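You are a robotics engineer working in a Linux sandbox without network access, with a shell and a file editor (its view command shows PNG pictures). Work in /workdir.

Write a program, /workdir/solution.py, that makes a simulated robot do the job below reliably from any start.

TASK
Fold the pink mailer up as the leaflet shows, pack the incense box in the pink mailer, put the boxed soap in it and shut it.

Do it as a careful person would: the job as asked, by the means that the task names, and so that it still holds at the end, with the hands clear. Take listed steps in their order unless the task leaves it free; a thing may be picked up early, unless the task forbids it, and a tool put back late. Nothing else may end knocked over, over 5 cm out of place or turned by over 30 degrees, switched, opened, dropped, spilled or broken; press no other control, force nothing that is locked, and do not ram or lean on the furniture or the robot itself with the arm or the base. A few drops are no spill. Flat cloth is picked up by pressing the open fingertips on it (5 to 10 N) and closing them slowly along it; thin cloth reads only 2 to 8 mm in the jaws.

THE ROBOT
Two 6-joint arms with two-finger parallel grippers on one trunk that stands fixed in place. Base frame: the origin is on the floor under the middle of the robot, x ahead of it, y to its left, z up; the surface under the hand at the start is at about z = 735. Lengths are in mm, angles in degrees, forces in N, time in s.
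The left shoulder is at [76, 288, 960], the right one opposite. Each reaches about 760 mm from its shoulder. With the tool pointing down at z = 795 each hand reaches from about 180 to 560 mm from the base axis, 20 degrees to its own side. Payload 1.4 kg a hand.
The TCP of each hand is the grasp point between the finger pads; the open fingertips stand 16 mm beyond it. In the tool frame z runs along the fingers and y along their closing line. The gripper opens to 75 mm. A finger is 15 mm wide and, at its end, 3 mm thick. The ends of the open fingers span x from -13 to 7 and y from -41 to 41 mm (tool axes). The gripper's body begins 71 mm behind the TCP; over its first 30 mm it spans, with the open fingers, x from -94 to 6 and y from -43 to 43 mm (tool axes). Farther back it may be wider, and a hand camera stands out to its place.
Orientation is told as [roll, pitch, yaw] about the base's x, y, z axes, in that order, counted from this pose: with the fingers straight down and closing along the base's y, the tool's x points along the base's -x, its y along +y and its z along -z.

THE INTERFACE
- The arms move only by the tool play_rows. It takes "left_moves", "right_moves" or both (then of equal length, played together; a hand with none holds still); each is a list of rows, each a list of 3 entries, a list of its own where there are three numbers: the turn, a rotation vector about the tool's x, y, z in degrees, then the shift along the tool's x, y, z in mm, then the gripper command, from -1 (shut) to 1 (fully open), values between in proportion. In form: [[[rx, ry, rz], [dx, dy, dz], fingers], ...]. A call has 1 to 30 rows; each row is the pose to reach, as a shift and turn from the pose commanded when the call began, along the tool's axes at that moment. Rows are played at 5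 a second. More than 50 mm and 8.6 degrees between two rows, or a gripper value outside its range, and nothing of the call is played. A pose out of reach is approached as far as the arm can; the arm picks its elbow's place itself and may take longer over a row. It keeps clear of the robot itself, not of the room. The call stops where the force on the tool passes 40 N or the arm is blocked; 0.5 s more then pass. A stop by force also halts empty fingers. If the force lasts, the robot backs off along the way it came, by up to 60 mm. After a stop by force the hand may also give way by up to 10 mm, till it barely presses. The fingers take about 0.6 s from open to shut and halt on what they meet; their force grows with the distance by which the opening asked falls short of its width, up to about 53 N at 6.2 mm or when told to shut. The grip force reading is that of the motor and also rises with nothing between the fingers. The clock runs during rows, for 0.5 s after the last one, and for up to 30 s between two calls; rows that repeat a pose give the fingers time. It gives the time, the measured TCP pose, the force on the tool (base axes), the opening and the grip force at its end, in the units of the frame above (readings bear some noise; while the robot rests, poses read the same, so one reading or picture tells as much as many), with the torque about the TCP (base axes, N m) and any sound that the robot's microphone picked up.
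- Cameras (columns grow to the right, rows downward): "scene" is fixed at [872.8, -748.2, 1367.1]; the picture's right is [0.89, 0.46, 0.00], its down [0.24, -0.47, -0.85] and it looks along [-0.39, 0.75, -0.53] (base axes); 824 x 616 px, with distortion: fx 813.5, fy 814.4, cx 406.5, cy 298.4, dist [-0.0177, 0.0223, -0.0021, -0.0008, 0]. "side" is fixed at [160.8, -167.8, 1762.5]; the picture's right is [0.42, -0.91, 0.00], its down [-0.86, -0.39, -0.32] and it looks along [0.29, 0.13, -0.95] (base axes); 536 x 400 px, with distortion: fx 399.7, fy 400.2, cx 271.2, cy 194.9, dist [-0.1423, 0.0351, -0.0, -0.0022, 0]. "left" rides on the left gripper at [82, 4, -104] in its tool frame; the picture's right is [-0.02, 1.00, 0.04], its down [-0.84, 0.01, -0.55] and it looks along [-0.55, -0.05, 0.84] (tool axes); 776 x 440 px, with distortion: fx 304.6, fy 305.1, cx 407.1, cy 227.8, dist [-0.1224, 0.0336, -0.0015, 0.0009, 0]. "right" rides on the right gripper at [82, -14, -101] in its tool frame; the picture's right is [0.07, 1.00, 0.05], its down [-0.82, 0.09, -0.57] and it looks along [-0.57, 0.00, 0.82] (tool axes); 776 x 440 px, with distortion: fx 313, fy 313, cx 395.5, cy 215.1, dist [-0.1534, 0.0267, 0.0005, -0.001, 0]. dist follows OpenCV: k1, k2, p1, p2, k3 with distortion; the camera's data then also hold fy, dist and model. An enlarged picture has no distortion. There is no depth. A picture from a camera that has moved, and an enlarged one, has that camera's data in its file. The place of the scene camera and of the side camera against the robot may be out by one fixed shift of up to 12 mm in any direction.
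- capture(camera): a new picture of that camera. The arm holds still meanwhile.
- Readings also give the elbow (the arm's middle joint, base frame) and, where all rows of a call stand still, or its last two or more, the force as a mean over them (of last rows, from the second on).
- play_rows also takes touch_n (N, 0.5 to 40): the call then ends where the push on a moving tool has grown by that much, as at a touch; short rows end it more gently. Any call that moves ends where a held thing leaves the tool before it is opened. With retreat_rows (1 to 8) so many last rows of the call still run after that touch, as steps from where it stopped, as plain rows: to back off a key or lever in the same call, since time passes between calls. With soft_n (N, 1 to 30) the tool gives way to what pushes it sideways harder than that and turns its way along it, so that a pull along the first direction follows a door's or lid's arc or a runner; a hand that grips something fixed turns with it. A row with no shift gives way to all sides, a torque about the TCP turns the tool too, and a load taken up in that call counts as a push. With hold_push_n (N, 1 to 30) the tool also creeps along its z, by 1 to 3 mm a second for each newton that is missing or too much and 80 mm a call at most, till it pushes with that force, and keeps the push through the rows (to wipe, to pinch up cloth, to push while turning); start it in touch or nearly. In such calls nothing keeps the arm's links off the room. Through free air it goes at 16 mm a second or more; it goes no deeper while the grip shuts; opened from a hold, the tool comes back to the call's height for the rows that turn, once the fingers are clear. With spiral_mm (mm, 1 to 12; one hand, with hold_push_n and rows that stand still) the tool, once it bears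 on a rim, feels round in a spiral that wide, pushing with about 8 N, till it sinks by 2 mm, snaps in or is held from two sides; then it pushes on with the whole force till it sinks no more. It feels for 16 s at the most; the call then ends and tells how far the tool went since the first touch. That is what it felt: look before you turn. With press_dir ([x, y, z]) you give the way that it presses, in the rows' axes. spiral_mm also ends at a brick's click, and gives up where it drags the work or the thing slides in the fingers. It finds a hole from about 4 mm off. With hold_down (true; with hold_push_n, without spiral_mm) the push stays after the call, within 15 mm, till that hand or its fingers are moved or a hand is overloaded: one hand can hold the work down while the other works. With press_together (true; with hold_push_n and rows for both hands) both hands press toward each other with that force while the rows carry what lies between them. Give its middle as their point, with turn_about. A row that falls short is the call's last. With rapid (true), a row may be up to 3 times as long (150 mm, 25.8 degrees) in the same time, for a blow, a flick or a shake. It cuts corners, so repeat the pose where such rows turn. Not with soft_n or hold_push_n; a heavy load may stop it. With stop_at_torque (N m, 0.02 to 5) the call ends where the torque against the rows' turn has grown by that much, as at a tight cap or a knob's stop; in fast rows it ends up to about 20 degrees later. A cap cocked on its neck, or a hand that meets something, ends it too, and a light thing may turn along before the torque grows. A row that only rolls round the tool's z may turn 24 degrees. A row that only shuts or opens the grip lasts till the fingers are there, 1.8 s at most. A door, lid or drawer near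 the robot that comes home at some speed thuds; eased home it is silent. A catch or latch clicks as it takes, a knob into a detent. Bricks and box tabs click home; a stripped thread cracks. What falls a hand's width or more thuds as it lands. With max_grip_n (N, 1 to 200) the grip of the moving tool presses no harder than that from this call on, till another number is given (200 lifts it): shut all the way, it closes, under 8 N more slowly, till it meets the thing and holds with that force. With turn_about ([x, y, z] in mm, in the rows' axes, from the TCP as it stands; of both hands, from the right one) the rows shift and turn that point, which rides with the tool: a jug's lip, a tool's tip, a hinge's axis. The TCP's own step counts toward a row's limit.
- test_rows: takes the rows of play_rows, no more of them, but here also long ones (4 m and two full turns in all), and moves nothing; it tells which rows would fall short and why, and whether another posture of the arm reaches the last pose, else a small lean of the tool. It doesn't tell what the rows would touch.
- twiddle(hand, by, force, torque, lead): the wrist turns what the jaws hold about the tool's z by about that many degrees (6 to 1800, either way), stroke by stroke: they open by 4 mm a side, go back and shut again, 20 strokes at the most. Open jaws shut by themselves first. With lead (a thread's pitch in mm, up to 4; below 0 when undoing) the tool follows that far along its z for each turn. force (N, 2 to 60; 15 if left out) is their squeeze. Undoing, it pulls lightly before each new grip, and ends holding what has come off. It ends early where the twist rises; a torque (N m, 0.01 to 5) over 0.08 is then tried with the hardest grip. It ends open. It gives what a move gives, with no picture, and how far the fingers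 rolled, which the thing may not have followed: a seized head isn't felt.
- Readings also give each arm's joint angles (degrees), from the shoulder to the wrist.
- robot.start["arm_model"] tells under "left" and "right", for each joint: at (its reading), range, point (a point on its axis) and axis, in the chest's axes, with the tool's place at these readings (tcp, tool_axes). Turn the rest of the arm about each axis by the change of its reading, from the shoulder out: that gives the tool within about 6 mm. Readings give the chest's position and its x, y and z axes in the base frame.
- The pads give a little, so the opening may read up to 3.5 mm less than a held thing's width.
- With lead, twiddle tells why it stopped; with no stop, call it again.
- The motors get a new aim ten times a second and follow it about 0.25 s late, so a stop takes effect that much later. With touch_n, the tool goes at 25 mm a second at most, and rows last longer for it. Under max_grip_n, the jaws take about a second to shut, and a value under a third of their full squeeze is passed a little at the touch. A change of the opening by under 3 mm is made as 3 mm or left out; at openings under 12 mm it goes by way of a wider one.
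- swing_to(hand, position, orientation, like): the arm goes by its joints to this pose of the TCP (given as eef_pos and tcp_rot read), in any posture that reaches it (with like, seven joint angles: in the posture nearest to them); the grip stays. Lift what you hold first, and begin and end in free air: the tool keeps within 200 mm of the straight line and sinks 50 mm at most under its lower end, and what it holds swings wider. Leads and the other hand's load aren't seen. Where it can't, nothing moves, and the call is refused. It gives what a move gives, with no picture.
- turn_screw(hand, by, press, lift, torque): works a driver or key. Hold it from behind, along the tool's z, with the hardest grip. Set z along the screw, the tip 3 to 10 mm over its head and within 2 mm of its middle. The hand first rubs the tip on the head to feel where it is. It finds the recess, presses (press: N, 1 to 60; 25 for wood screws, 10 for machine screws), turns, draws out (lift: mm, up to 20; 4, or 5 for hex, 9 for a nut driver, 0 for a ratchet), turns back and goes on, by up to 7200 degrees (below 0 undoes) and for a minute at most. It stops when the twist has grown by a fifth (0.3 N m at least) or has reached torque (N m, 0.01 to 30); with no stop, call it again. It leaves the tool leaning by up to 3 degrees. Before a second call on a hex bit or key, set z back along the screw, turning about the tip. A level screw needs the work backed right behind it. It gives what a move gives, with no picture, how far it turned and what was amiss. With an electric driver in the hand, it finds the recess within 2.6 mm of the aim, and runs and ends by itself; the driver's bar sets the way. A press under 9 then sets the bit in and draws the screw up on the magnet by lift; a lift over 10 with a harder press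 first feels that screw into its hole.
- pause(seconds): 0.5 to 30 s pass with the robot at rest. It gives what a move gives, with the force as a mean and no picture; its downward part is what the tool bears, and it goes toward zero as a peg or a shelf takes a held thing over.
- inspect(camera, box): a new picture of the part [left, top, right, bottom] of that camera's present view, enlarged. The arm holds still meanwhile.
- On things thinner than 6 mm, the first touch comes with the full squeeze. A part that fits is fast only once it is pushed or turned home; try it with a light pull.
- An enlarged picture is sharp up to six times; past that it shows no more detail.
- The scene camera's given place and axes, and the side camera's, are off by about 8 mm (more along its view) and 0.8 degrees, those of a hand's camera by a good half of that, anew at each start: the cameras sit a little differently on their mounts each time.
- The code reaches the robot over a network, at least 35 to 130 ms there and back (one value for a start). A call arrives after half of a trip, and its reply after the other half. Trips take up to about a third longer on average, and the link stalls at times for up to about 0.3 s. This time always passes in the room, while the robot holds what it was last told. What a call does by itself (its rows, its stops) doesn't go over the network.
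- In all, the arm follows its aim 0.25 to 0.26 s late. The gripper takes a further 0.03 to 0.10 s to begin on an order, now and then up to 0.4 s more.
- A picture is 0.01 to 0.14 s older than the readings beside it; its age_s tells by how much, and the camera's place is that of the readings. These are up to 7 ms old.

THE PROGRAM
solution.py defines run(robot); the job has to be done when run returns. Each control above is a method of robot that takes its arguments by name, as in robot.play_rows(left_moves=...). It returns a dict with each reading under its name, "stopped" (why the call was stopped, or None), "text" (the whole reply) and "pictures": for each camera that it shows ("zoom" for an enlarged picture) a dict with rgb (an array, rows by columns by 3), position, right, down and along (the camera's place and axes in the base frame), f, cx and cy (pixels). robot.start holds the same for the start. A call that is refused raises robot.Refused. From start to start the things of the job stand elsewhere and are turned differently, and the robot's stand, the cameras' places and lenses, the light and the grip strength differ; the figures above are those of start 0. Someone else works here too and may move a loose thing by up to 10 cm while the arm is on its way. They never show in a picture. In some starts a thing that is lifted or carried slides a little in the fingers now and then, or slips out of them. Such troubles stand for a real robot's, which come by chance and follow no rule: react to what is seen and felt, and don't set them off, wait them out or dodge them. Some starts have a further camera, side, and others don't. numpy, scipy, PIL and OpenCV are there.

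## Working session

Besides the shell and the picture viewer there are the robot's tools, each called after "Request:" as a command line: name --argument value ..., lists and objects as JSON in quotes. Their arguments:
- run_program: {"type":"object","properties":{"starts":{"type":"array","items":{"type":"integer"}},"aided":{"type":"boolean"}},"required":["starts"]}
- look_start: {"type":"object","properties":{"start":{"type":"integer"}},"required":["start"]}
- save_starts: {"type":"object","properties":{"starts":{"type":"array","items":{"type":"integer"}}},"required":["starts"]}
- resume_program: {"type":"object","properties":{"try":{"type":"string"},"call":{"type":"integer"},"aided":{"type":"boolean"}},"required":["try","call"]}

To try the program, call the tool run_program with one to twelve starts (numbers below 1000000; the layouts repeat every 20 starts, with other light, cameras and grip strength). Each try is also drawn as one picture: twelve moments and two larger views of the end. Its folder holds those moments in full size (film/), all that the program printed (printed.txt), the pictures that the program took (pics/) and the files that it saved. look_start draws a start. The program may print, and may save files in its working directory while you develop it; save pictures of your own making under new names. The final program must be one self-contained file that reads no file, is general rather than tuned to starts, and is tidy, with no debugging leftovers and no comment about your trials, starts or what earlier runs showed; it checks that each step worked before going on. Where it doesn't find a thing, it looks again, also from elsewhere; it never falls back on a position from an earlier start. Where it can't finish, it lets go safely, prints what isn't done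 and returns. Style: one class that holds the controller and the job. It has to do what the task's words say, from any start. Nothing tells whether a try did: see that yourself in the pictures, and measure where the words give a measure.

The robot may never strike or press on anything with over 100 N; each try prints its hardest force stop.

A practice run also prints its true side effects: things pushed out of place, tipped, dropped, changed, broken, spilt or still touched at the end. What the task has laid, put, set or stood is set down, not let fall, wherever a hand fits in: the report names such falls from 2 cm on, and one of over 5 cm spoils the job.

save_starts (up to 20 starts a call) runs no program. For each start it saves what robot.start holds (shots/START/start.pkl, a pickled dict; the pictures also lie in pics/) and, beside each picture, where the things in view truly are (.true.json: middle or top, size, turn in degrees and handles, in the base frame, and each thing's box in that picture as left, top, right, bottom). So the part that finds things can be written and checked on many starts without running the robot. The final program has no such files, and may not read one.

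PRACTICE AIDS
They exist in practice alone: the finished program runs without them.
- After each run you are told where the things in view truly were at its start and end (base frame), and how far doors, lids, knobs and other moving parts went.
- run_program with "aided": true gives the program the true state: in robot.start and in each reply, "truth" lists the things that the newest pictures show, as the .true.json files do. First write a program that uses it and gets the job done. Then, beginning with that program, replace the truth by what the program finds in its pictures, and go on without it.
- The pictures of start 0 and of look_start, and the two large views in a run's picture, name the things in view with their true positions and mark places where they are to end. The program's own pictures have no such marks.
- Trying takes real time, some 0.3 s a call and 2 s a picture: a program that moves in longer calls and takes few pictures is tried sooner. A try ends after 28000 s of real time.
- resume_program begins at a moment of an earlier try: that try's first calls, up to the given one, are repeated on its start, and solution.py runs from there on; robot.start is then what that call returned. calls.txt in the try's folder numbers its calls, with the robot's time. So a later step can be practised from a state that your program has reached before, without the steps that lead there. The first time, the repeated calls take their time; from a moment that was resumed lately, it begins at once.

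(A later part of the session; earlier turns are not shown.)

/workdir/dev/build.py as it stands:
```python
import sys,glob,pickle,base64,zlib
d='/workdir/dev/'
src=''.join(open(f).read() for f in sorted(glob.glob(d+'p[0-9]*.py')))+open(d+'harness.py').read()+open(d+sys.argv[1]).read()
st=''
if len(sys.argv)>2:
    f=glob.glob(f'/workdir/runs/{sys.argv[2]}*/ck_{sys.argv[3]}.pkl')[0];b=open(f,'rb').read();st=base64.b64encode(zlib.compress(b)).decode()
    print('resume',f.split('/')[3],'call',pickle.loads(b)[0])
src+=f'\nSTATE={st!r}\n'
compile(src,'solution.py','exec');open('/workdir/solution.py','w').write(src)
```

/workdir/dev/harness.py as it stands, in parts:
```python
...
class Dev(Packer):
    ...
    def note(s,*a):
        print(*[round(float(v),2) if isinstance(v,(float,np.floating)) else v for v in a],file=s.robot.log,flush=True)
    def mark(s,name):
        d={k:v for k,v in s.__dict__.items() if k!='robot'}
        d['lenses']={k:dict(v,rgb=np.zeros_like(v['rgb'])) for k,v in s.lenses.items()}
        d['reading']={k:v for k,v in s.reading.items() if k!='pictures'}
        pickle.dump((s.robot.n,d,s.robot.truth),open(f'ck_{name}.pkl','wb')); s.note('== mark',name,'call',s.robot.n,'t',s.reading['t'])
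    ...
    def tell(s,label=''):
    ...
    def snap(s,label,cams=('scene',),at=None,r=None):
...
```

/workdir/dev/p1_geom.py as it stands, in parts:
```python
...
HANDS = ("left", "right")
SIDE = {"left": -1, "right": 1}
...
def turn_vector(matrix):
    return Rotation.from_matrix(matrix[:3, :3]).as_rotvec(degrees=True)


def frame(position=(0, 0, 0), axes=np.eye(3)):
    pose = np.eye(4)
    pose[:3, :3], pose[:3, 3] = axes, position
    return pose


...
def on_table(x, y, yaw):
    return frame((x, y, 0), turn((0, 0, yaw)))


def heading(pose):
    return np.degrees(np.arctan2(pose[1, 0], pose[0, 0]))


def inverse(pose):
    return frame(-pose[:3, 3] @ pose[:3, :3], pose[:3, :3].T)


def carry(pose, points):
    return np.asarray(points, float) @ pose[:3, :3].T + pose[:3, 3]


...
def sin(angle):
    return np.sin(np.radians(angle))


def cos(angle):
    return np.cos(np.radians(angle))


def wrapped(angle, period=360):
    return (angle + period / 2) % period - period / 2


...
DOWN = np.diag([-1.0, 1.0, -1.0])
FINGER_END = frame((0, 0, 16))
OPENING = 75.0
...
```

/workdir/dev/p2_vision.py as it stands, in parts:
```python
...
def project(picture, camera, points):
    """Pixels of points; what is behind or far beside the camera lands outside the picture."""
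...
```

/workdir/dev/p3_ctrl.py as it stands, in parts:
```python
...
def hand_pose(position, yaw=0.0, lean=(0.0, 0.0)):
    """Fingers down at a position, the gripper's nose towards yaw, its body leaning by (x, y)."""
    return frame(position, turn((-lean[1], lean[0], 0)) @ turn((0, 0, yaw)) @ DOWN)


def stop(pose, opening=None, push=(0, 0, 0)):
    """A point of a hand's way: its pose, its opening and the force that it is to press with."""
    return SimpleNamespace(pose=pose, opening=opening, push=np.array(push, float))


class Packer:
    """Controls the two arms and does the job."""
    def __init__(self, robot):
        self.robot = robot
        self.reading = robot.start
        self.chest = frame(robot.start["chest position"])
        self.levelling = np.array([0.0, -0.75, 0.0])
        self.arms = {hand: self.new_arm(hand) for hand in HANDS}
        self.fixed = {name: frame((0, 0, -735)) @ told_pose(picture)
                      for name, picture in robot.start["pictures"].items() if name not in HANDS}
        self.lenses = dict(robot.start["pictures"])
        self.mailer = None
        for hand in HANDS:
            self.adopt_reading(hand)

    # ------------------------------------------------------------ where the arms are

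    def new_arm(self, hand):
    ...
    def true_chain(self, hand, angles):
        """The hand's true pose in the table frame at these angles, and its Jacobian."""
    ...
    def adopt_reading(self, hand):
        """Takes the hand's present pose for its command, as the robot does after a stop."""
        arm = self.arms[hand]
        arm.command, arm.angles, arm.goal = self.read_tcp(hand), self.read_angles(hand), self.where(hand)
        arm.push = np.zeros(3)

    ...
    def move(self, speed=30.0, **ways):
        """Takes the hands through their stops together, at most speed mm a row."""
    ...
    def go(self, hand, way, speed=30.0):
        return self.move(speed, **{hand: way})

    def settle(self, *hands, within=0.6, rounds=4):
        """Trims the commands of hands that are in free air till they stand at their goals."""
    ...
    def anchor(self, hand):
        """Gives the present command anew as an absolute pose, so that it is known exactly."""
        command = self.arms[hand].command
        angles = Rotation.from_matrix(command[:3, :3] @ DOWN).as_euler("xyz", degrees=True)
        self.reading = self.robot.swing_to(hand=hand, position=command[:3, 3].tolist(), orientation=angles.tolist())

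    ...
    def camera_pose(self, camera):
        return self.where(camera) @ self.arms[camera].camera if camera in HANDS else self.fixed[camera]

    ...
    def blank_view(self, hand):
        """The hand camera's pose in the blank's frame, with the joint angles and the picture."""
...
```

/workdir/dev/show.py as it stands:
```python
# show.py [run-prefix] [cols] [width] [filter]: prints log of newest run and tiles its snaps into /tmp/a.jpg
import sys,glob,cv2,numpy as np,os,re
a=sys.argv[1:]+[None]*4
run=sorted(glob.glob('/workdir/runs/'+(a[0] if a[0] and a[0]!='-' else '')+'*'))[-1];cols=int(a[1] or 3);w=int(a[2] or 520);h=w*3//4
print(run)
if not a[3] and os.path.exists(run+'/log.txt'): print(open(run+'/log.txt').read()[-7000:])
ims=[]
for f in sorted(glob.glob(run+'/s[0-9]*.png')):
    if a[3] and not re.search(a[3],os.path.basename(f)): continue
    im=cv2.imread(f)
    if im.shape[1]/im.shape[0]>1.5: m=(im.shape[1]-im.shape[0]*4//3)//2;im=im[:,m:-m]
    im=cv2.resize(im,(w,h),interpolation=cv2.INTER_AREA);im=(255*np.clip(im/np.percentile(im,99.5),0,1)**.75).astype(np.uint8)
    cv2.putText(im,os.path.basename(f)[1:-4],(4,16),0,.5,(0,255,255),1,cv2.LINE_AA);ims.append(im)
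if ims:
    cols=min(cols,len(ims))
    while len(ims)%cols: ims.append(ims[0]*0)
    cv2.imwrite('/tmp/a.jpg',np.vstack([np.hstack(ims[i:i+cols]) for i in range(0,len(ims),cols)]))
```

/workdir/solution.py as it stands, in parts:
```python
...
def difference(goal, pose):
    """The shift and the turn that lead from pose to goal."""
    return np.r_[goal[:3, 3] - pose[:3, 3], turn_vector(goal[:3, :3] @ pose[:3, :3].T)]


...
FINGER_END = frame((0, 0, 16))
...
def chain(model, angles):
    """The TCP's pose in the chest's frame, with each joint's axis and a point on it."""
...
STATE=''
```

View /tmp/a.jpg

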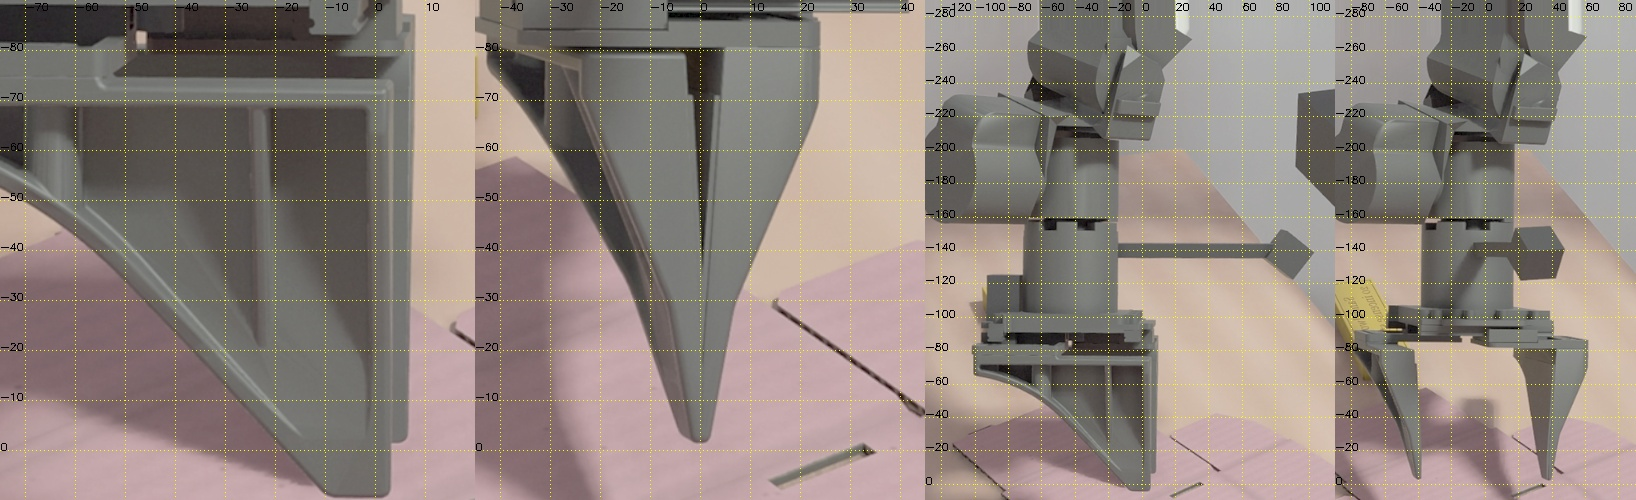

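```bash
cd /workdir
sed -i 's/FINGER_END = frame((0, 0, 16))/FINGER_END = frame((0, 0, 14.5))/' dev/p1_geom.py
cat > dev/p4_job.py <<'E'
    # ------------------------------------------------------------ the job

    def at(self, u, v, z, yaw=0.0, lean=(0.0, 0.0), opening=None, push=(0, 0, 0), side=1):
        """A stop in the mailer's frame, mirrored for side -1. At yaw 0 the nose points to the lid."""
        pose = hand_pose((side * u, v, z), 90 + side * yaw, (side * lean[0], lean[1]))
        return stop(self.mailer @ pose, opening, self.mailer[:3, :3] @ np.multiply(push, (side, 1, 1)))

    def look_at_blank(self, hand):
        view = self.blank_view(hand)
        pose = self.camera_pose(hand) @ inverse(view.camera)
        self.mailer = on_table(*pose[:2, 3], heading(pose))
        self.note("blank", view.agreeing, pose[:3, 3], turn_vector(pose))

    def square_blank(self, goal):
        for _ in range(7):
            swing = wrapped(heading(goal) - heading(self.mailer))
            if abs(swing) < 3 and np.linalg.norm((goal - self.mailer)[:2, 3]) < 10:
                return
            swing = np.clip(swing, -40, 40)
            x, y = self.mailer[:2, 3]

            def press(hand, t, z, force):
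                centre = (1 - t) * np.array([x, y]) + t * goal[:2, 3]
                spot = carry(on_table(*centre, (t - 0.5) * swing), (0, -SIDE[hand] * 100, z))
                return stop(hand_pose(spot, 0, (-5, -SIDE[hand] * 15)), 0, (0, 0, -force))

            self.move(**{hand: [press(hand, 0, 70, 0), press(hand, 0, 12, 0)] for hand in HANDS})
            self.settle(*HANDS, within=2)
            self.move(7, **{hand: [press(hand, 0, 0, 0)] + [press(hand, t, -1, 5) for t in np.linspace(0, 1, 5)]
                            + [press(hand, 1, 3, 0)] for hand in HANDS})
            self.move(**{hand: press(hand, 1, 110, 0) for hand in HANDS})
            self.look_at_blank("right")

E
cat > dev/e.py <<'E'
def experiment(s):
    for h in HANDS:
        a=s.arms[h]; a.camera=frame((0,0,1.5))@a.camera; a.goal=a.goal@frame((0,0,-1.5))
    s.square_blank(on_table(370,0,-90)); s.tell('sq'); s.mark('sq')
    A=s.at
    L=lambda z,f=0:A(25,20,z,45,(25,5),0,(0,0,-f),-1)
    R=lambda v,z,push=(0,0,0),l=-10:stop(A(45,v,z,90,(10,l)).pose@frame((0,-37.5,0)),75,s.mailer[:3,:3]@push)
    s.move(left=[L(100),L(12)],right=[R(-130,100),R(-130,12)]); s.settle(*HANDS); s.tell('hover')
    s.go('left',[L(0),L(-1,10)],5)
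    s.go('right',[R(-130,0),R(-130,-1,(0,0,-1.5))],4); s.tell('down')
    s.go('right',[R(-122,-1,(0,0,-1.5)),R(-121,-1,(0,3,-1.5))],2); s.snap('edge',('scene','right'))
    for a in (10,25):
        s.go('right',R(-59-62*cos(a),62*sin(a)-1,(0,2*cos(a),-2*sin(a)+.5)),2); s.snap('a%d'%a,('scene','right'))
    s.mark('lift')
E
python3 dev/build.py e.py 007 cal
```

```text
resume 007_start14 call 49
```

Request:
resume_program --try "007_start14" --call 49 --aided true

```text
start 14: the program ran to its end; ended at 128 s after 56 calls; force stops 0; side effects: mailer is still touched; picture: runs/008_start14/film.png
truly, at the start (base frame, mm): pink mailer middle [419.0, -46.0, 745.0], turned -113.0 degrees; incense box middle [421.0, 310.0, 753.0], turned -90.0 degrees; pink mailer inside top [422.0, -47.0, 747.0], turned -113.0 degrees; boxed soap middle [439.0, -341.0, 754.0], turned -99.0 degrees; pink mailer left front ear middle [383.0, 96.0, 745.0], turned to -0.0 degrees (shut 90.0, open 0.0); pink mailer front wall middle [336.0, -10.0, 745.0], turned to 0.0 degrees (shut 90.0, open 0.0); pink mailer left outer wall middle [468.0, 69.0, 745.0], turned to -0.0 degrees (shut 90.0, open 0.0); pink mailer left wall top middle [482.0, 101.0, 745.0], turned to 0.0 degrees (shut 90.0, open 0.0); pink mailer left inner wall middle [496.0, 133.0, 745.0], turned to 0.0 degrees (shut 90.0, open 0.0); pink mailer right front ear middle [291.0, -117.0, 745.0], turned to -0.0 degrees (shut 90.0, open 0.0); pink mailer left back ear middle [547.0, 26.0, 745.0], turned to 0.0 degrees (shut 90.0, open 0.0); pink mailer back wall middle [502.0, -82.0, 745.0], turned to -0.0 degrees (shut 90.0, open 0.0); pink mailer right outer wall middle [369.0, -160.0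, 745.0], turned to -0.0 degrees (shut 90.0, open 0.0); pressing board middle [466.0, 69.0, 638.0], turned -89.0 degrees; pink mailer right wall top middle [355.0, -192.0, 745.0], turned to 0.0 degrees (shut 90.0, open 0.0); pink mailer right back ear middle [454.0, -188.0, 745.0], turned to 0.0 degrees (shut 90.0, open 0.0)
truly, at the end (base frame, mm): pink mailer middle [384.0, -1.0, 745.0], turned -95.0 degrees; incense box middle [421.0, 310.0, 753.0], turned -90.0 degrees; pink mailer inside top [388.0, -2.0, 747.0], turned -95.0 degrees; boxed soap middle [439.0, -341.0, 754.0], turned -99.0 degrees; pink mailer front wall middle [294.0, 7.0, 746.0], turned to 1.0 degrees (shut 90.0, open 0.0); pink mailer back wall middle [474.0, -9.0, 745.0], turned to 0.0 degrees (shut 90.0, open 0.0); pink mailer right front ear middle [285.0, -109.0, 746.0], turned to 0.0 degrees (shut 90.0, open 0.0); pink mailer left outer wall middle [395.0, 123.0, 745.0], turned to 0.0 degrees (shut 90.0, open 0.0); pink mailer left back ear middle [483.0, 106.0, 745.0], turned to 0.0 degrees (shut 90.0, open 0.0); pink mailer right outer wall middle [373.0, -126.0, 745.0], turned to 0.0 degrees (shut 90.0, open 0.0); pink mailer left wall top middle [398.0, 158.0, 745.0], turned to 0.0 degrees (shut 90.0, open 0.0); pink mailer left front ear middle [305.0, 122.0, 746.0], turned to 0.0 degrees (shut 90.0, open 0.0); pink mailer right wall top middle [370.0, -161.0, 745.0], turned to 0.0 degrees (shut 90.0, open 0.0); pink mailer lid middle [562.0, -17.0, 745.0], turned to -0.0 degrees (shut 90.0, open 0.0); pink mailer right back ear middle [462.0, -125.0, 745.0], turned to 0.0 degrees (shut 90.0, open 0.0); pink mailer left inner wall middle [401.0, 192.0, 745.0], turned to 0.0 degrees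 (shut 90.0, open 0.0)
truly, parts that move: pink mailer left front ear turns from 90 (shut) to 0 (open) degrees: -0 at the start, -0 to -0 on the way, 0 at the end; pink mailer front wall turns from 90 (shut) to 0 (open) degrees: 0 at the start, 0 to 1 on the way, 1 at the end; pink mailer left outer wall turns from 90 (shut) to 0 (open) degrees: -0 at the start, -0 to -0 on the way, 0 at the end; pink mailer left wall top turns from 90 (shut) to 0 (open) degrees: 0 at the start, 0 to 0 on the way, 0 at the end; pink mailer left inner wall turns from 90 (shut) to 0 (open) degrees: 0 at the start, 0 to 0 on the way, 0 at the end; pink mailer right front ear turns from 90 (shut) to 0 (open) degrees: -0 at the start, -0 to -0 on the way, 0 at the end; pink mailer left back ear turns from 90 (shut) to 0 (open) degrees: 0 at the start, 0 to 0 on the way, 0 at the end; pink mailer back wall turns from 90 (shut) to 0 (open) degrees: -0 at the start, -0 to -0 on the way, 0 at the end
```

```bash
cd /workdir; python3 dev/show.py | cut -c1-330
```

```text
/workdir/runs/008_start14
blank 361 [387.7 -18.2   0.6] [   0.1    0.1 -102. ]
blank 381 [383.  -12.7   0.7] [  0.1   0.2 -98.8]
blank 376 [379.2 -10.2   0.6] [  0.2   0.2 -97.5]
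blank 384 [375.7  -7.3   0.6] [  0.1   0.2 -96.2]
blank 378 [374.4  -7.1   0.6] [  0.1   0.2 -95.9]
blank 380 [373.6  -6.2   0.4] [  0.1   0.1 -95.5]
blank 380 [373.3  -5.8   0.6] [  0.1   0.2 -95.3]
sq [384, -1, 745] y-95 t0 | L -104.5,-18.0,108.9 e 0.0,-0.1,-1.1 F -0,-0,-3 w0.0 | R 93.1,12.2,111.1 e -0.5,2.0,1.1 F 0,-1,-1 w0.0
== mark sq call 89 t 110.5
hover [384, -1, 745] y-95 t0 | L -25.4,19.8,11.9 e -0.4,-0.2,-0.1 F -0,-1,0 w0.0 | R 49.2,-94.1,16.9 e 3.6,-1.0,-1.6 F 0,0,-0 w75.0
down [384, -1, 745] y-95 t0 | L -26.6,20.6,0.3 e -1.6,0.6,1.3 F 1,-0,10 w0.0 | R 48.2,-93.2,5.4 e 2.7,-0.2,-0.1 F 1,1,5 w75.0
edge [384, -1, 745] y-95 t0 | L -26.6,20.7,0.4 e -1.6,0.7,1.4 F -0,-2,10 w0.0 | R 49.4,-86.0,5.4 e 3.8,-1.9,-0.1 F 3,-3,3 w75.0
a10 [384, -1, 745] y-95 t0 F:1 | L -26.6,20.7,0.4 e -1.6,0.7,1.4 F 0,-0,10 w0.0 | R 46.5,-79.3,16.3 e 0.9,3.9,0.0 F -1,-1,-0 w75.0
a25 [384, -1, 745] y-95 t0 F:1 | L -26.6,20.7,0.4 e -1.6,0.7,1.4 F -0,0,10 w0.0 | R 43.8,-70.9,31.5 e -1.8,7.3,-0.1 F 1,-0,0 w75.0
== mark lift call 105 t 128.3
real time 104 calls 105
```

View /tmp/a.jpg

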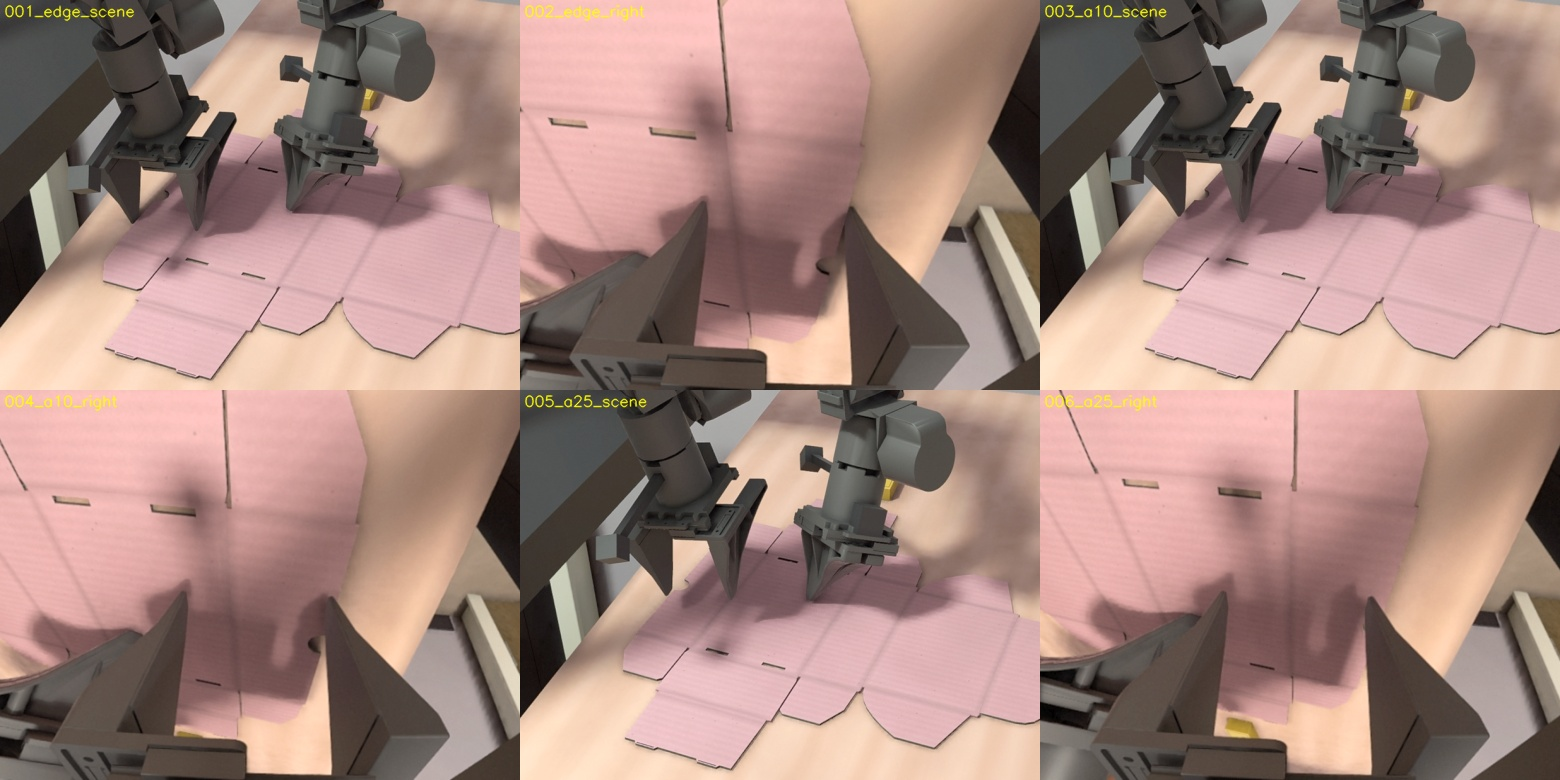

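```bash
cd /workdir; cat > dev/e.py <<'E'
def experiment(s):
    A=s.at
    L=lambda z,f=0:A(-10,25,z,45,(25,5),0,(0,0,-f),-1)
    def R(v,z,push=(0,0,0),l=10,u=30): return stop(A(u,v,z,90,(0,-l)).pose@frame((0,-37.5,0)),75,s.mailer[:3,:3]@push)
    s.move(left=[L(100),L(12)],right=[R(-130,100),R(-130,12)]); s.settle(*HANDS); s.snap('hover')
    s.go('left',[L(0),L(-1,14)],5)
    F=lambda:s.robot.truth['pink mailer front wall']['now']
    for l,f in ((3,7),(12,7),(22,3),(22,7),(32,3),(32,7)):
        s.note('--- lean',l,'force',f)
        s.go('right',[R(-127,25,l=l),R(-127,6,l=l)]); s.settle('right')
        s.go('right',[R(-127,0,l=l),R(-127,-1,(0,0,-1),l)],4)
        s.go('right',[R(-122,-1,(0,0,-1),l),R(-121,-1,(0,f,-1),l)],2); s.tell('edge')
        for a in (2,5,9):
            s.go('right',R(-59-62*cos(a),62*sin(a)-1,(0,f*cos(a),-f*sin(a)),l),1.5); s.tell('a%d'%a)
        s.go('right',[R(-123,9,l=l),R(-130,9,l=l),R(-130,25)],10); s.note('rest',F())
        s.go('right',[R(-110,25),R(-110,0,(0,0,-3)),R(-110,25)],10); s.note('flat',F())
E
python3 dev/build.py e.py 008 sq
```

```text
resume 008_start14 call 89
```

Request:
resume_program --try "008_start14" --call 89 --aided true

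```text
start 14: the program ran to its end; ended at 208 s after 79 calls; force stops 0; side effects: mailer is still touched; picture: runs/009_start14/film.png
truly, at the start (base frame, mm): pink mailer middle [419.0, -46.0, 745.0], turned -113.0 degrees; incense box middle [421.0, 310.0, 753.0], turned -90.0 degrees; pink mailer inside top [422.0, -47.0, 747.0], turned -113.0 degrees; boxed soap middle [439.0, -341.0, 754.0], turned -99.0 degrees; pink mailer left front ear middle [383.0, 96.0, 745.0], turned to -0.0 degrees (shut 90.0, open 0.0); pink mailer front wall middle [336.0, -10.0, 745.0], turned to 0.0 degrees (shut 90.0, open 0.0); pink mailer left outer wall middle [468.0, 69.0, 745.0], turned to -0.0 degrees (shut 90.0, open 0.0); pink mailer left wall top middle [482.0, 101.0, 745.0], turned to 0.0 degrees (shut 90.0, open 0.0); pink mailer left inner wall middle [496.0, 133.0, 745.0], turned to 0.0 degrees (shut 90.0, open 0.0); pink mailer right front ear middle [291.0, -117.0, 745.0], turned to -0.0 degrees (shut 90.0, open 0.0); pink mailer left back ear middle [547.0, 26.0, 745.0], turned to 0.0 degrees (shut 90.0, open 0.0); pink mailer back wall middle [502.0, -82.0, 745.0], turned to -0.0 degrees (shut 90.0, open 0.0); pink mailer right outer wall middle [369.0, -160.0, 745.0], turned to -0.0 degrees (shut 90.0, open 0.0); pressing board middle [466.0, 69.0, 638.0], turned -89.0 degrees; pink mailer right wall top middle [355.0, -192.0, 745.0], turned to 0.0 degrees (shut 90.0, open 0.0); pink mailer right back ear middle [454.0, -188.0, 745.0], turned to 0.0 degrees (shut 90.0, open 0.0)
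truly, at the end (base frame, mm): pink mailer middle [384.0, -1.0, 745.0], turned -95.0 degrees; incense box middle [421.0, 310.0, 753.0], turned -90.0 degrees; pink mailer inside top [388.0, -2.0, 747.0], turned -95.0 degrees; boxed soap middle [439.0, -341.0, 754.0], turned -99.0 degrees; pink mailer back wall middle [474.0, -10.0, 745.0], turned to 0.0 degrees (shut 90.0, open 0.0); pink mailer front wall middle [294.0, 7.0, 745.0], turned to -0.0 degrees (shut 90.0, open 0.0); pink mailer right front ear middle [284.0, -109.0, 745.0], turned to 0.0 degrees (shut 90.0, open 0.0); pink mailer right outer wall middle [372.0, -126.0, 745.0], turned to -0.0 degrees (shut 90.0, open 0.0); pink mailer right back ear middle [462.0, -125.0, 745.0], turned to 0.0 degrees (shut 90.0, open 0.0); pink mailer left outer wall middle [395.0, 123.0, 745.0], turned to -0.0 degrees (shut 90.0, open 0.0); pink mailer left back ear middle [483.0, 106.0, 745.0], turned to 0.0 degrees (shut 90.0, open 0.0); pink mailer left front ear middle [305.0, 122.0, 745.0], turned to 0.0 degrees (shut 90.0, open 0.0); pink mailer lid middle [562.0, -17.0, 745.0], turned to -0.0 degrees (shut 90.0, open 0.0); pink mailer right wall top middle [369.0, -161.0, 745.0], turned to 0.0 degrees (shut 90.0, open 0.0); pink mailer left wall top middle [398.0, 158.0, 745.0], turned to 0.0 degrees (shut 90.0, open 0.0); pink mailer right lid wing middle [554.0, -122.0, 745.0], turned to 0.0 degrees (shut 90.0, open 0.0)
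truly, parts that move: pink mailer left front ear turns from 90 (shut) to 0 (open) degrees: -0 at the start, -0 to -0 on the way, 0 at the end; pink mailer front wall turns from 90 (shut) to 0 (open) degrees: 0 at the start, 0 to 0.1 on the way, -0 at the end; pink mailer left outer wall turns from 90 (shut) to 0 (open) degrees: -0 at the start, -0 to -0 on the way, -0 at the end; pink mailer left wall top turns from 90 (shut) to 0 (open) degrees: 0 at the start, 0 to 0 on the way, 0 at the end; pink mailer left inner wall turns from 90 (shut) to 0 (open) degrees: 0 at the start, 0 to 0 on the way, 0 at the end; pink mailer right front ear turns from 90 (shut) to 0 (open) degrees: -0 at the start, -0 to -0 on the way, 0 at the end; pink mailer left back ear turns from 90 (shut) to 0 (open) degrees: 0 at the start, 0 to 0 on the way, 0 at the end; pink mailer back wall turns from 90 (shut) to 0 (open) degrees: -0 at the start, -0 to -0 on the way, 0 at the end
```

```bash
cd /workdir; python3 dev/show.py | sed 's/| L [^|]*//' | cut -c1-230; head -3 runs/008*/calls.txt; tail -1 runs/008*/calls.txt
```

```text
/workdir/runs/009_start14
hover [384, -1, 745] y-95 t0 | R 29.9,-94.1,17.9 e -0.1,-1.0,-0.6 F -1,-0,-1 w75.0
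--- lean 3 force 7
  ! 103 play_rows {'right hand out of reach, approached as far as the arm can': 'row 6 (row 6: the arm would meet the other arm; short by 4.0 mm and 1.0 degrees)'}
edge [384, -1, 745] y-95 t0 | R 31.5,-82.6,0.4 e 0.0,0.0,0.0 F 2,-6,0 w75.0
  ! 104 play_rows {'right hand out of reach, approached as far as the arm can': 'row 1 (row 1: the arm would meet the other arm; short by 17.0 mm and 3.0 degrees)'}
a2 [384, -1, 745] y-95 t0 | R 31.4,-82.8,0.4 e 0.0,0.0,0.0 F 2,-7,-1 w75.0
  ! 105 play_rows {'right hand out of reach, approached as far as the arm can': 'row 1 (row 1: the arm would meet the other arm; short by 9.0 mm and 2.0 degrees)'}
a5 [384, -1, 745] y-95 t0 | R 31.4,-82.8,0.4 e 0.0,0.0,0.0 F 1,-6,0 w75.0
  ! 106 play_rows {'right hand out of reach, approached as far as the arm can': 'row 1 (row 1: the arm would meet the other arm; short by 8.0 mm and 1.0 degrees)'}
a9 [384, -1, 745] y-95 t0 | R 31.4,-82.8,0.4 e 0.0,0.0,0.0 F 2,-6,1 w75.0
  ! 107 play_rows {'right hand out of reach, approached as far as the arm can': 'row 1 (row 1: the arm would meet the other arm; short by 8.0 mm and 0.0 degrees)'}
rest 0.1
  ! 108 play_rows {'right hand out of reach, approached as far as the arm can': 'row 1 (row 1: the arm would meet the other arm; short by 12.0 mm and 2.0 degrees)'}
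flat 0.1
--- lean 12 force 7
edge [384, -1, 745] y-95 t0 | R 15.1,-42.9,21.2 e -14.9,41.4,14.4 F -3,0,-1 w75.0
a2 [384, -1, 745] y-95 t0 | R 15.8,-40.8,25.5 e -14.2,43.5,16.6 F -1,-0,-1 w75.0
a5 [384, -1, 745] y-95 t0 | R 16.6,-41.7,26.6 e -13.4,42.4,14.4 F 0,-0,-0 w75.0
a9 [384, -1, 745] y-95 t0 | R 16.4,-42.0,29.8 e -13.6,41.6,13.3 F -0,-0,-0 w75.0
rest -0.0
flat -0.0
--- lean 22 force 3
edge [384, -1, 745] y-95 t0 | R 17.0,-64.9,21.1 e -13.0,21.3,8.1 F -1,-0,0 w75.0
a2 [384, -1, 745] y-95 t0 | R 16.9,-63.6,25.5 e -13.1,22.6,10.3 F -0,1,-0 w75.0
a5 [384, -1, 745] y-95 t0 | R 16.1,-63.9,28.0 e -13.9,22.0,9.6 F -1,0,-0 w75.0
a9 [384, -1, 745] y-95 t0 | R 17.2,-63.9,31.7 e -12.8,21.5,9.0 F -2,1,-1 w75.0
rest -0.0
flat -0.0
--- lean 22 force 7
edge [384, -1, 745] y-95 t0 | R 15.8,-47.0,29.0 e -14.2,39.2,15.9 F -2,0,-0 w75.0
a2 [384, -1, 745] y-95 t0 | R 15.6,-46.7,34.1 e -14.4,39.5,18.9 F -1,1,-1 w75.0
a5 [384, -1, 745] y-95 t0 | R 16.4,-47.5,36.3 e -13.6,38.5,17.8 F 0,-1,-1 w75.0
a9 [384, -1, 745] y-95 t0 | R 16.2,-48.5,39.7 e -13.8,37.0,17.0 F 0,0,-0 w75.0
rest -0.0
flat -0.0
--- lean 32 force 3
edge [384, -1, 745] y-95 t0 | R 16.5,-69.7,27.4 e -13.5,19.5,8.5 F 3,-0,0 w75.0
a2 [384, -1, 745] y-95 t0 | R 15.9,-69.3,32.6 e -14.1,19.8,11.6 F -0,1,-1 w75.0
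a5 [384, -1, 745] y-95 t0 | R 16.0,-69.2,34.9 e -14.0,19.8,10.6 F -0,0,-1 w75.0
a9 [384, -1, 745] y-95 t0 | R 16.4,-69.3,37.9 e -13.6,19.2,9.3 F -1,1,-1 w75.0
rest -0.0
flat -0.0
--- lean 32 force 7
edge [384, -1, 745] y-95 t0 | R 15.5,-57.6,35.8 e -14.5,31.6,16.9 F -2,-1,-1 w75.0
a2 [384, -1, 745] y-95 t0 | R 13.6,-56.7,40.5 e -16.4,32.4,19.5 F 1,-0,-1 w75.0
a5 [384, -1, 745] y-95 t0 | R 14.0,-56.1,43.6 e -16.0,32.8,19.3 F -3,-0,-1 w75.0
a9 [384, -1, 745] y-95 t0 | R 14.3,-57.1,46.4 e -15.7,31.3,17.8 F -0,1,0 w75.0
rest -0.0
flat -0.0
real time 187 calls 168

1 3.3 s play_rows
2 4.0 s swing_to
3 4.8 s swing_to
105 128.4 s capture
```

```bash
cd /workdir
python3 - <<'E'
f='/workdir/dev/p3_ctrl.py';t=open(f).read()
t=t.replace('''                    self.adopt_reading(hand)
                return False
''','''                    self.adopt_reading(hand)
                    self.anchor(hand)
                return False
''');open(f,'w').write(t)
E
cat > dev/shapes.py <<'E'
from scipy.spatial import ConvexHull,cKDTree
def _box(x,y,z): return np.array([[a,b,c] for a in x for b in y for c in z],float)
def _cyl(a,b,r):
    a=np.array(a,float);b=np.array(b,float);d=(b-a)/np.linalg.norm(b-a);u=np.cross(d,[.3,.5,.81]);u/=np.linalg.norm(u);v=np.cross(d,u)
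    return np.array([e+r*(u*np.cos(t)+v*np.sin(t)) for e in(a,b) for t in np.arange(10)*np.pi/5])
SECT=[(0,-6.5,2.3),(-29,-32,7),(-54,-55,18),(-69,-94,24),(-84,-94,24)]
def finger_hulls(s): return [np.r_[_box((a[1],6.3),(0,s*a[2]),(a[0],)),_box((b[1],6.3),(0,s*b[2]),(b[0],))] for a,b in zip(SECT,SECT[1:])]
BODY=[_box((-94,6),(-43,43),(-85,-104)),_cyl((-44,0,-104),(-44,0,-205),30),_box((-95,-73),(-15,15),(-104,-125))]
def cloud(hulls,gap=6):
    P=[]
    for h in hulls:
        for tri in h[ConvexHull(h).simplices]:
            n=int(max(np.linalg.norm(tri-np.roll(tri,1,0),axis=1))/gap)+1
            P+=[(i*tri[0]+j*tri[1]+(n-i-j)*tri[2])/n for i in range(n+1) for j in range(n+1-i)]
    P=np.array(P);_,k=np.unique(np.round(P/gap*1.3),axis=0,return_index=True);return P[k]
CAM=[_box((-15,80),(-4,4),(-130,-140)),_box((74,102),(-14,14),(-120,-150))]
WRIST=[_cyl((36,0,0),(97,0,0),30),_box((-30,90),(-20,20),(25,48)),_cyl((0,-36,74),(0,36,74),33)]
FORE=[_box((20,235),(-25,25),(-22,50))]
PARTS={'f+':finger_hulls(1),'f-':finger_hulls(-1),'body':BODY,'cam':CAM,'wrist':WRIST,'fore':FORE}
CLOUDS={k:cloud(v,12 if k=='fore' else 7) for k,v in PARTS.items()}
def part_poses(s,h,q,w,true=False):
    T,d,p=chain(s.arms[h].model,q);tip=T@FINGER_END
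    c=p[5]+d[5]*((p[4]-p[5])@d[5]);x=(p[4]-c)/np.linalg.norm(p[4]-c);z=p[3]-c;z-=x*(z@x);z/=np.linalg.norm(z)
    f=(p[3]-p[2])/np.linalg.norm(p[3]-p[2]);y=np.cross(z,x)
    P={'f+':tip@frame((0,w/2,0)),'f-':tip@frame((0,-w/2,0)),'body':tip,'cam':tip,'wrist':frame(c,np.array([x,y,z]).T),'fore':frame(p[2],np.array([f,y,np.cross(f,y)]).T)}
    G=s.true_chain(h,q)[0]@inverse(tip) if true else frame((0,0,225))
    return {k:G@v for k,v in P.items()}
NAMES=np.concatenate([[k]*len(v) for k,v in CLOUDS.items()])
def arm_cloud(s,h,q,w,true=False): return np.concatenate([carry(P,CLOUDS[k]) for k,P in part_poses(s,h,q,w,true).items()])
def clearance(s,qs,ws):
    A,B=[arm_cloud(s,h,qs[h],ws[h]) for h in HANDS]
    d,i=cKDTree(B,balanced_tree=False).query(A,distance_upper_bound=45);k=d.argmin()
    sh=min(np.hypot(np.maximum(C[:,0]-150,0),np.maximum(abs(C[:,2]-130)-30,0)).min() for C in (A,B))
    return (d[k],NAMES[k]+'/'+NAMES[i[k]],sh) if d[k]<45 else (45,'',sh)
E
cat > dev/dry.py <<'E'
import sys,os,inspect as insp
os.chdir('/tmp');src=open('/workdir/solution.py').read();exec(compile(src,'/workdir/solution.py','exec'));exec(open('/workdir/dev/shapes.py').read())
n,d,tr=pickle.loads(zlib.decompress(base64.b64decode(STATE)))
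LIM=float(sys.argv[1]) if len(sys.argv)>1 else 22
class Dry(Dev):
    dry=True;rows=0;calls=0
    def note(s,*a):pass
    def tell(s,*a):pass
    def mark(s,*a):pass
    def snap(s,*a,**k):pass
    def settle(s,*a,**k):pass
    def command_for(s,h,pt):
        r=Packer.command_for(s,h,pt);a=s.arms[h]
        s.tr[h].append((a.aim,a.angles,a.opening,difference(pt.pose,s.true_chain(h,a.angles)[0])));return r
    def read_angles(s,h): return s.arms[h].angles
    def play(s,cmds,**kw):
        N=max(map(len,s.tr.values()));w=(99,'',0,0);sh=999;ik=[0,0,''];s.rows+=N;s.calls+=1
        for i in range(N):
            T={h:s.tr[h][i] if s.tr[h] else (s.arms[h].aim,s.arms[h].angles,s.arms[h].opening,np.zeros(6)) for h in HANDS}
            for k in (0,1):
                c=clearance(s,{h:T[h][k] for h in HANDS},{h:T[h][2] for h in HANDS});sh=min(sh,c[2])
                if c[0]<w[0]: w=(c[0],c[1],i,k)
            for h in HANDS:
                if np.linalg.norm(T[h][3][3:])>ik[1]: ik=[np.linalg.norm(T[h][3][:3]),np.linalg.norm(T[h][3][3:]),'%s %d %s'%(h,i,T[h][1].round())]
        s.tr={h:[] for h in HANDS};o=[]
        if w[0]<LIM: o.append('clear %.0f %s row %d/%d %s'%(w[0],w[1],w[2],N,('cmd','goal')[w[3]]))
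        if sh<LIM: o.append('shelf %.0f'%sh)
        if ik[1]>3 or ik[0]>1: o.append('ik %.0fmm %.0fdeg %s'%tuple(ik))
        if o:
            fr=[f for f in insp.stack()[2:] if f.function!='go' and 'solution' in f.filename]
            print(fr[0].function,src.split('\n')[fr[0].lineno-1].strip()[:60],'::',' | '.join(o))
        return True
if os.path.exists('/workdir/dev/dry_extra.py'): exec(open('/workdir/dev/dry_extra.py').read())
s=Dry.__new__(Dry);s.__dict__.update(d);s.robot=SimpleNamespace(truth=tr,fresh=set(tr),n=0,pause=lambda **k:s.reading);s.tr={h:[] for h in HANDS}
experiment(s);print('dry: rows',s.rows,'calls',s.calls)
E
time python3 dev/dry.py | head -8
```

```text
experiment s.move(left=[L(100),L(12)],right=[R(-130,100),R(-130,12)]);  :: clear 1 body/f- row 9/16 cmd
experiment s.go('left',[L(0),L(-1,14)],5) :: clear 7 fore/wrist row 7/8 cmd
experiment s.go('right',[R(-127,25,l=l),R(-127,6,l=l)]); s.settle('righ :: clear 0 fore/wrist row 0/2 cmd
experiment s.go('right',[R(-127,0,l=l),R(-127,-1,(0,0,-1),l)],4) :: clear 2 fore/wrist row 0/3 cmd
experiment s.go('right',[R(-122,-1,(0,0,-1),l),R(-121,-1,(0,f,-1),l)],2 :: clear 1 fore/wrist row 3/6 cmd
experiment s.go('right',R(-59-62*cos(a),62*sin(a)-1,(0,f*cos(a),-f*sin( :: clear 1 fore/wrist row 1/2 cmd
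experiment s.go('right',R(-59-62*cos(a),62*sin(a)-1,(0,f*cos(a),-f*sin( :: clear 0 fore/wrist row 0/3 cmd
experiment s.go('right',R(-59-62*cos(a),62*sin(a)-1,(0,f*cos(a),-f*sin( :: clear 1 fore/wrist row 2/3 cmd
real	0m2.531s
user	0m2.503s
sys	0m0.120s
```

```bash
cd /workdir; cat > dev/lib.py <<'E'
import glob,pickle
exec(''.join(open(f).read() for f in sorted(glob.glob('/workdir/dev/p[0-9]*.py'))));exec(open('/workdir/dev/shapes.py').read())
np.set_printoptions(precision=1,suppress=True,linewidth=200)
def load(run,name):
    n,d,tr=pickle.load(open(glob.glob(f'/workdir/runs/{run}*/ck_{name}.pkl')[0],'rb'));s=Packer.__new__(Packer);s.__dict__.update(d);s.note=print;return s
E
cat > /tmp/t.py <<'E'
exec(open('/workdir/dev/lib.py').read())
ims=[]
for st,c in ((18,'scene'),(16,'scene')):
    S=pickle.load(open(f'/workdir/shots/{st}/start.pkl','rb'));s=Packer(SimpleNamespace(start=S));p=S['pictures'][c];im=(255*(p['rgb'][:,:,::-1]/255)**.6).astype(np.uint8)
    for h in HANDS:
        for k,P in part_poses(s,h,s.arms[h].angles,75).items():
            if k in('wrist','fore','cam'):
                for H in PARTS[k]: cv2.polylines(im,[cv2.convexHull(project(p,s.fixed[c],carry(P,H)).astype(np.int32))],True,(0,255,0) if k=='fore' else (0,255,255))
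    ims.append(im)
cv2.imwrite('/tmp/a.jpg',np.hstack([ims[0][:450,:450],ims[1][100:550,:650]]))
E
python3 /tmp/t.py
```

```text
(no output)
```

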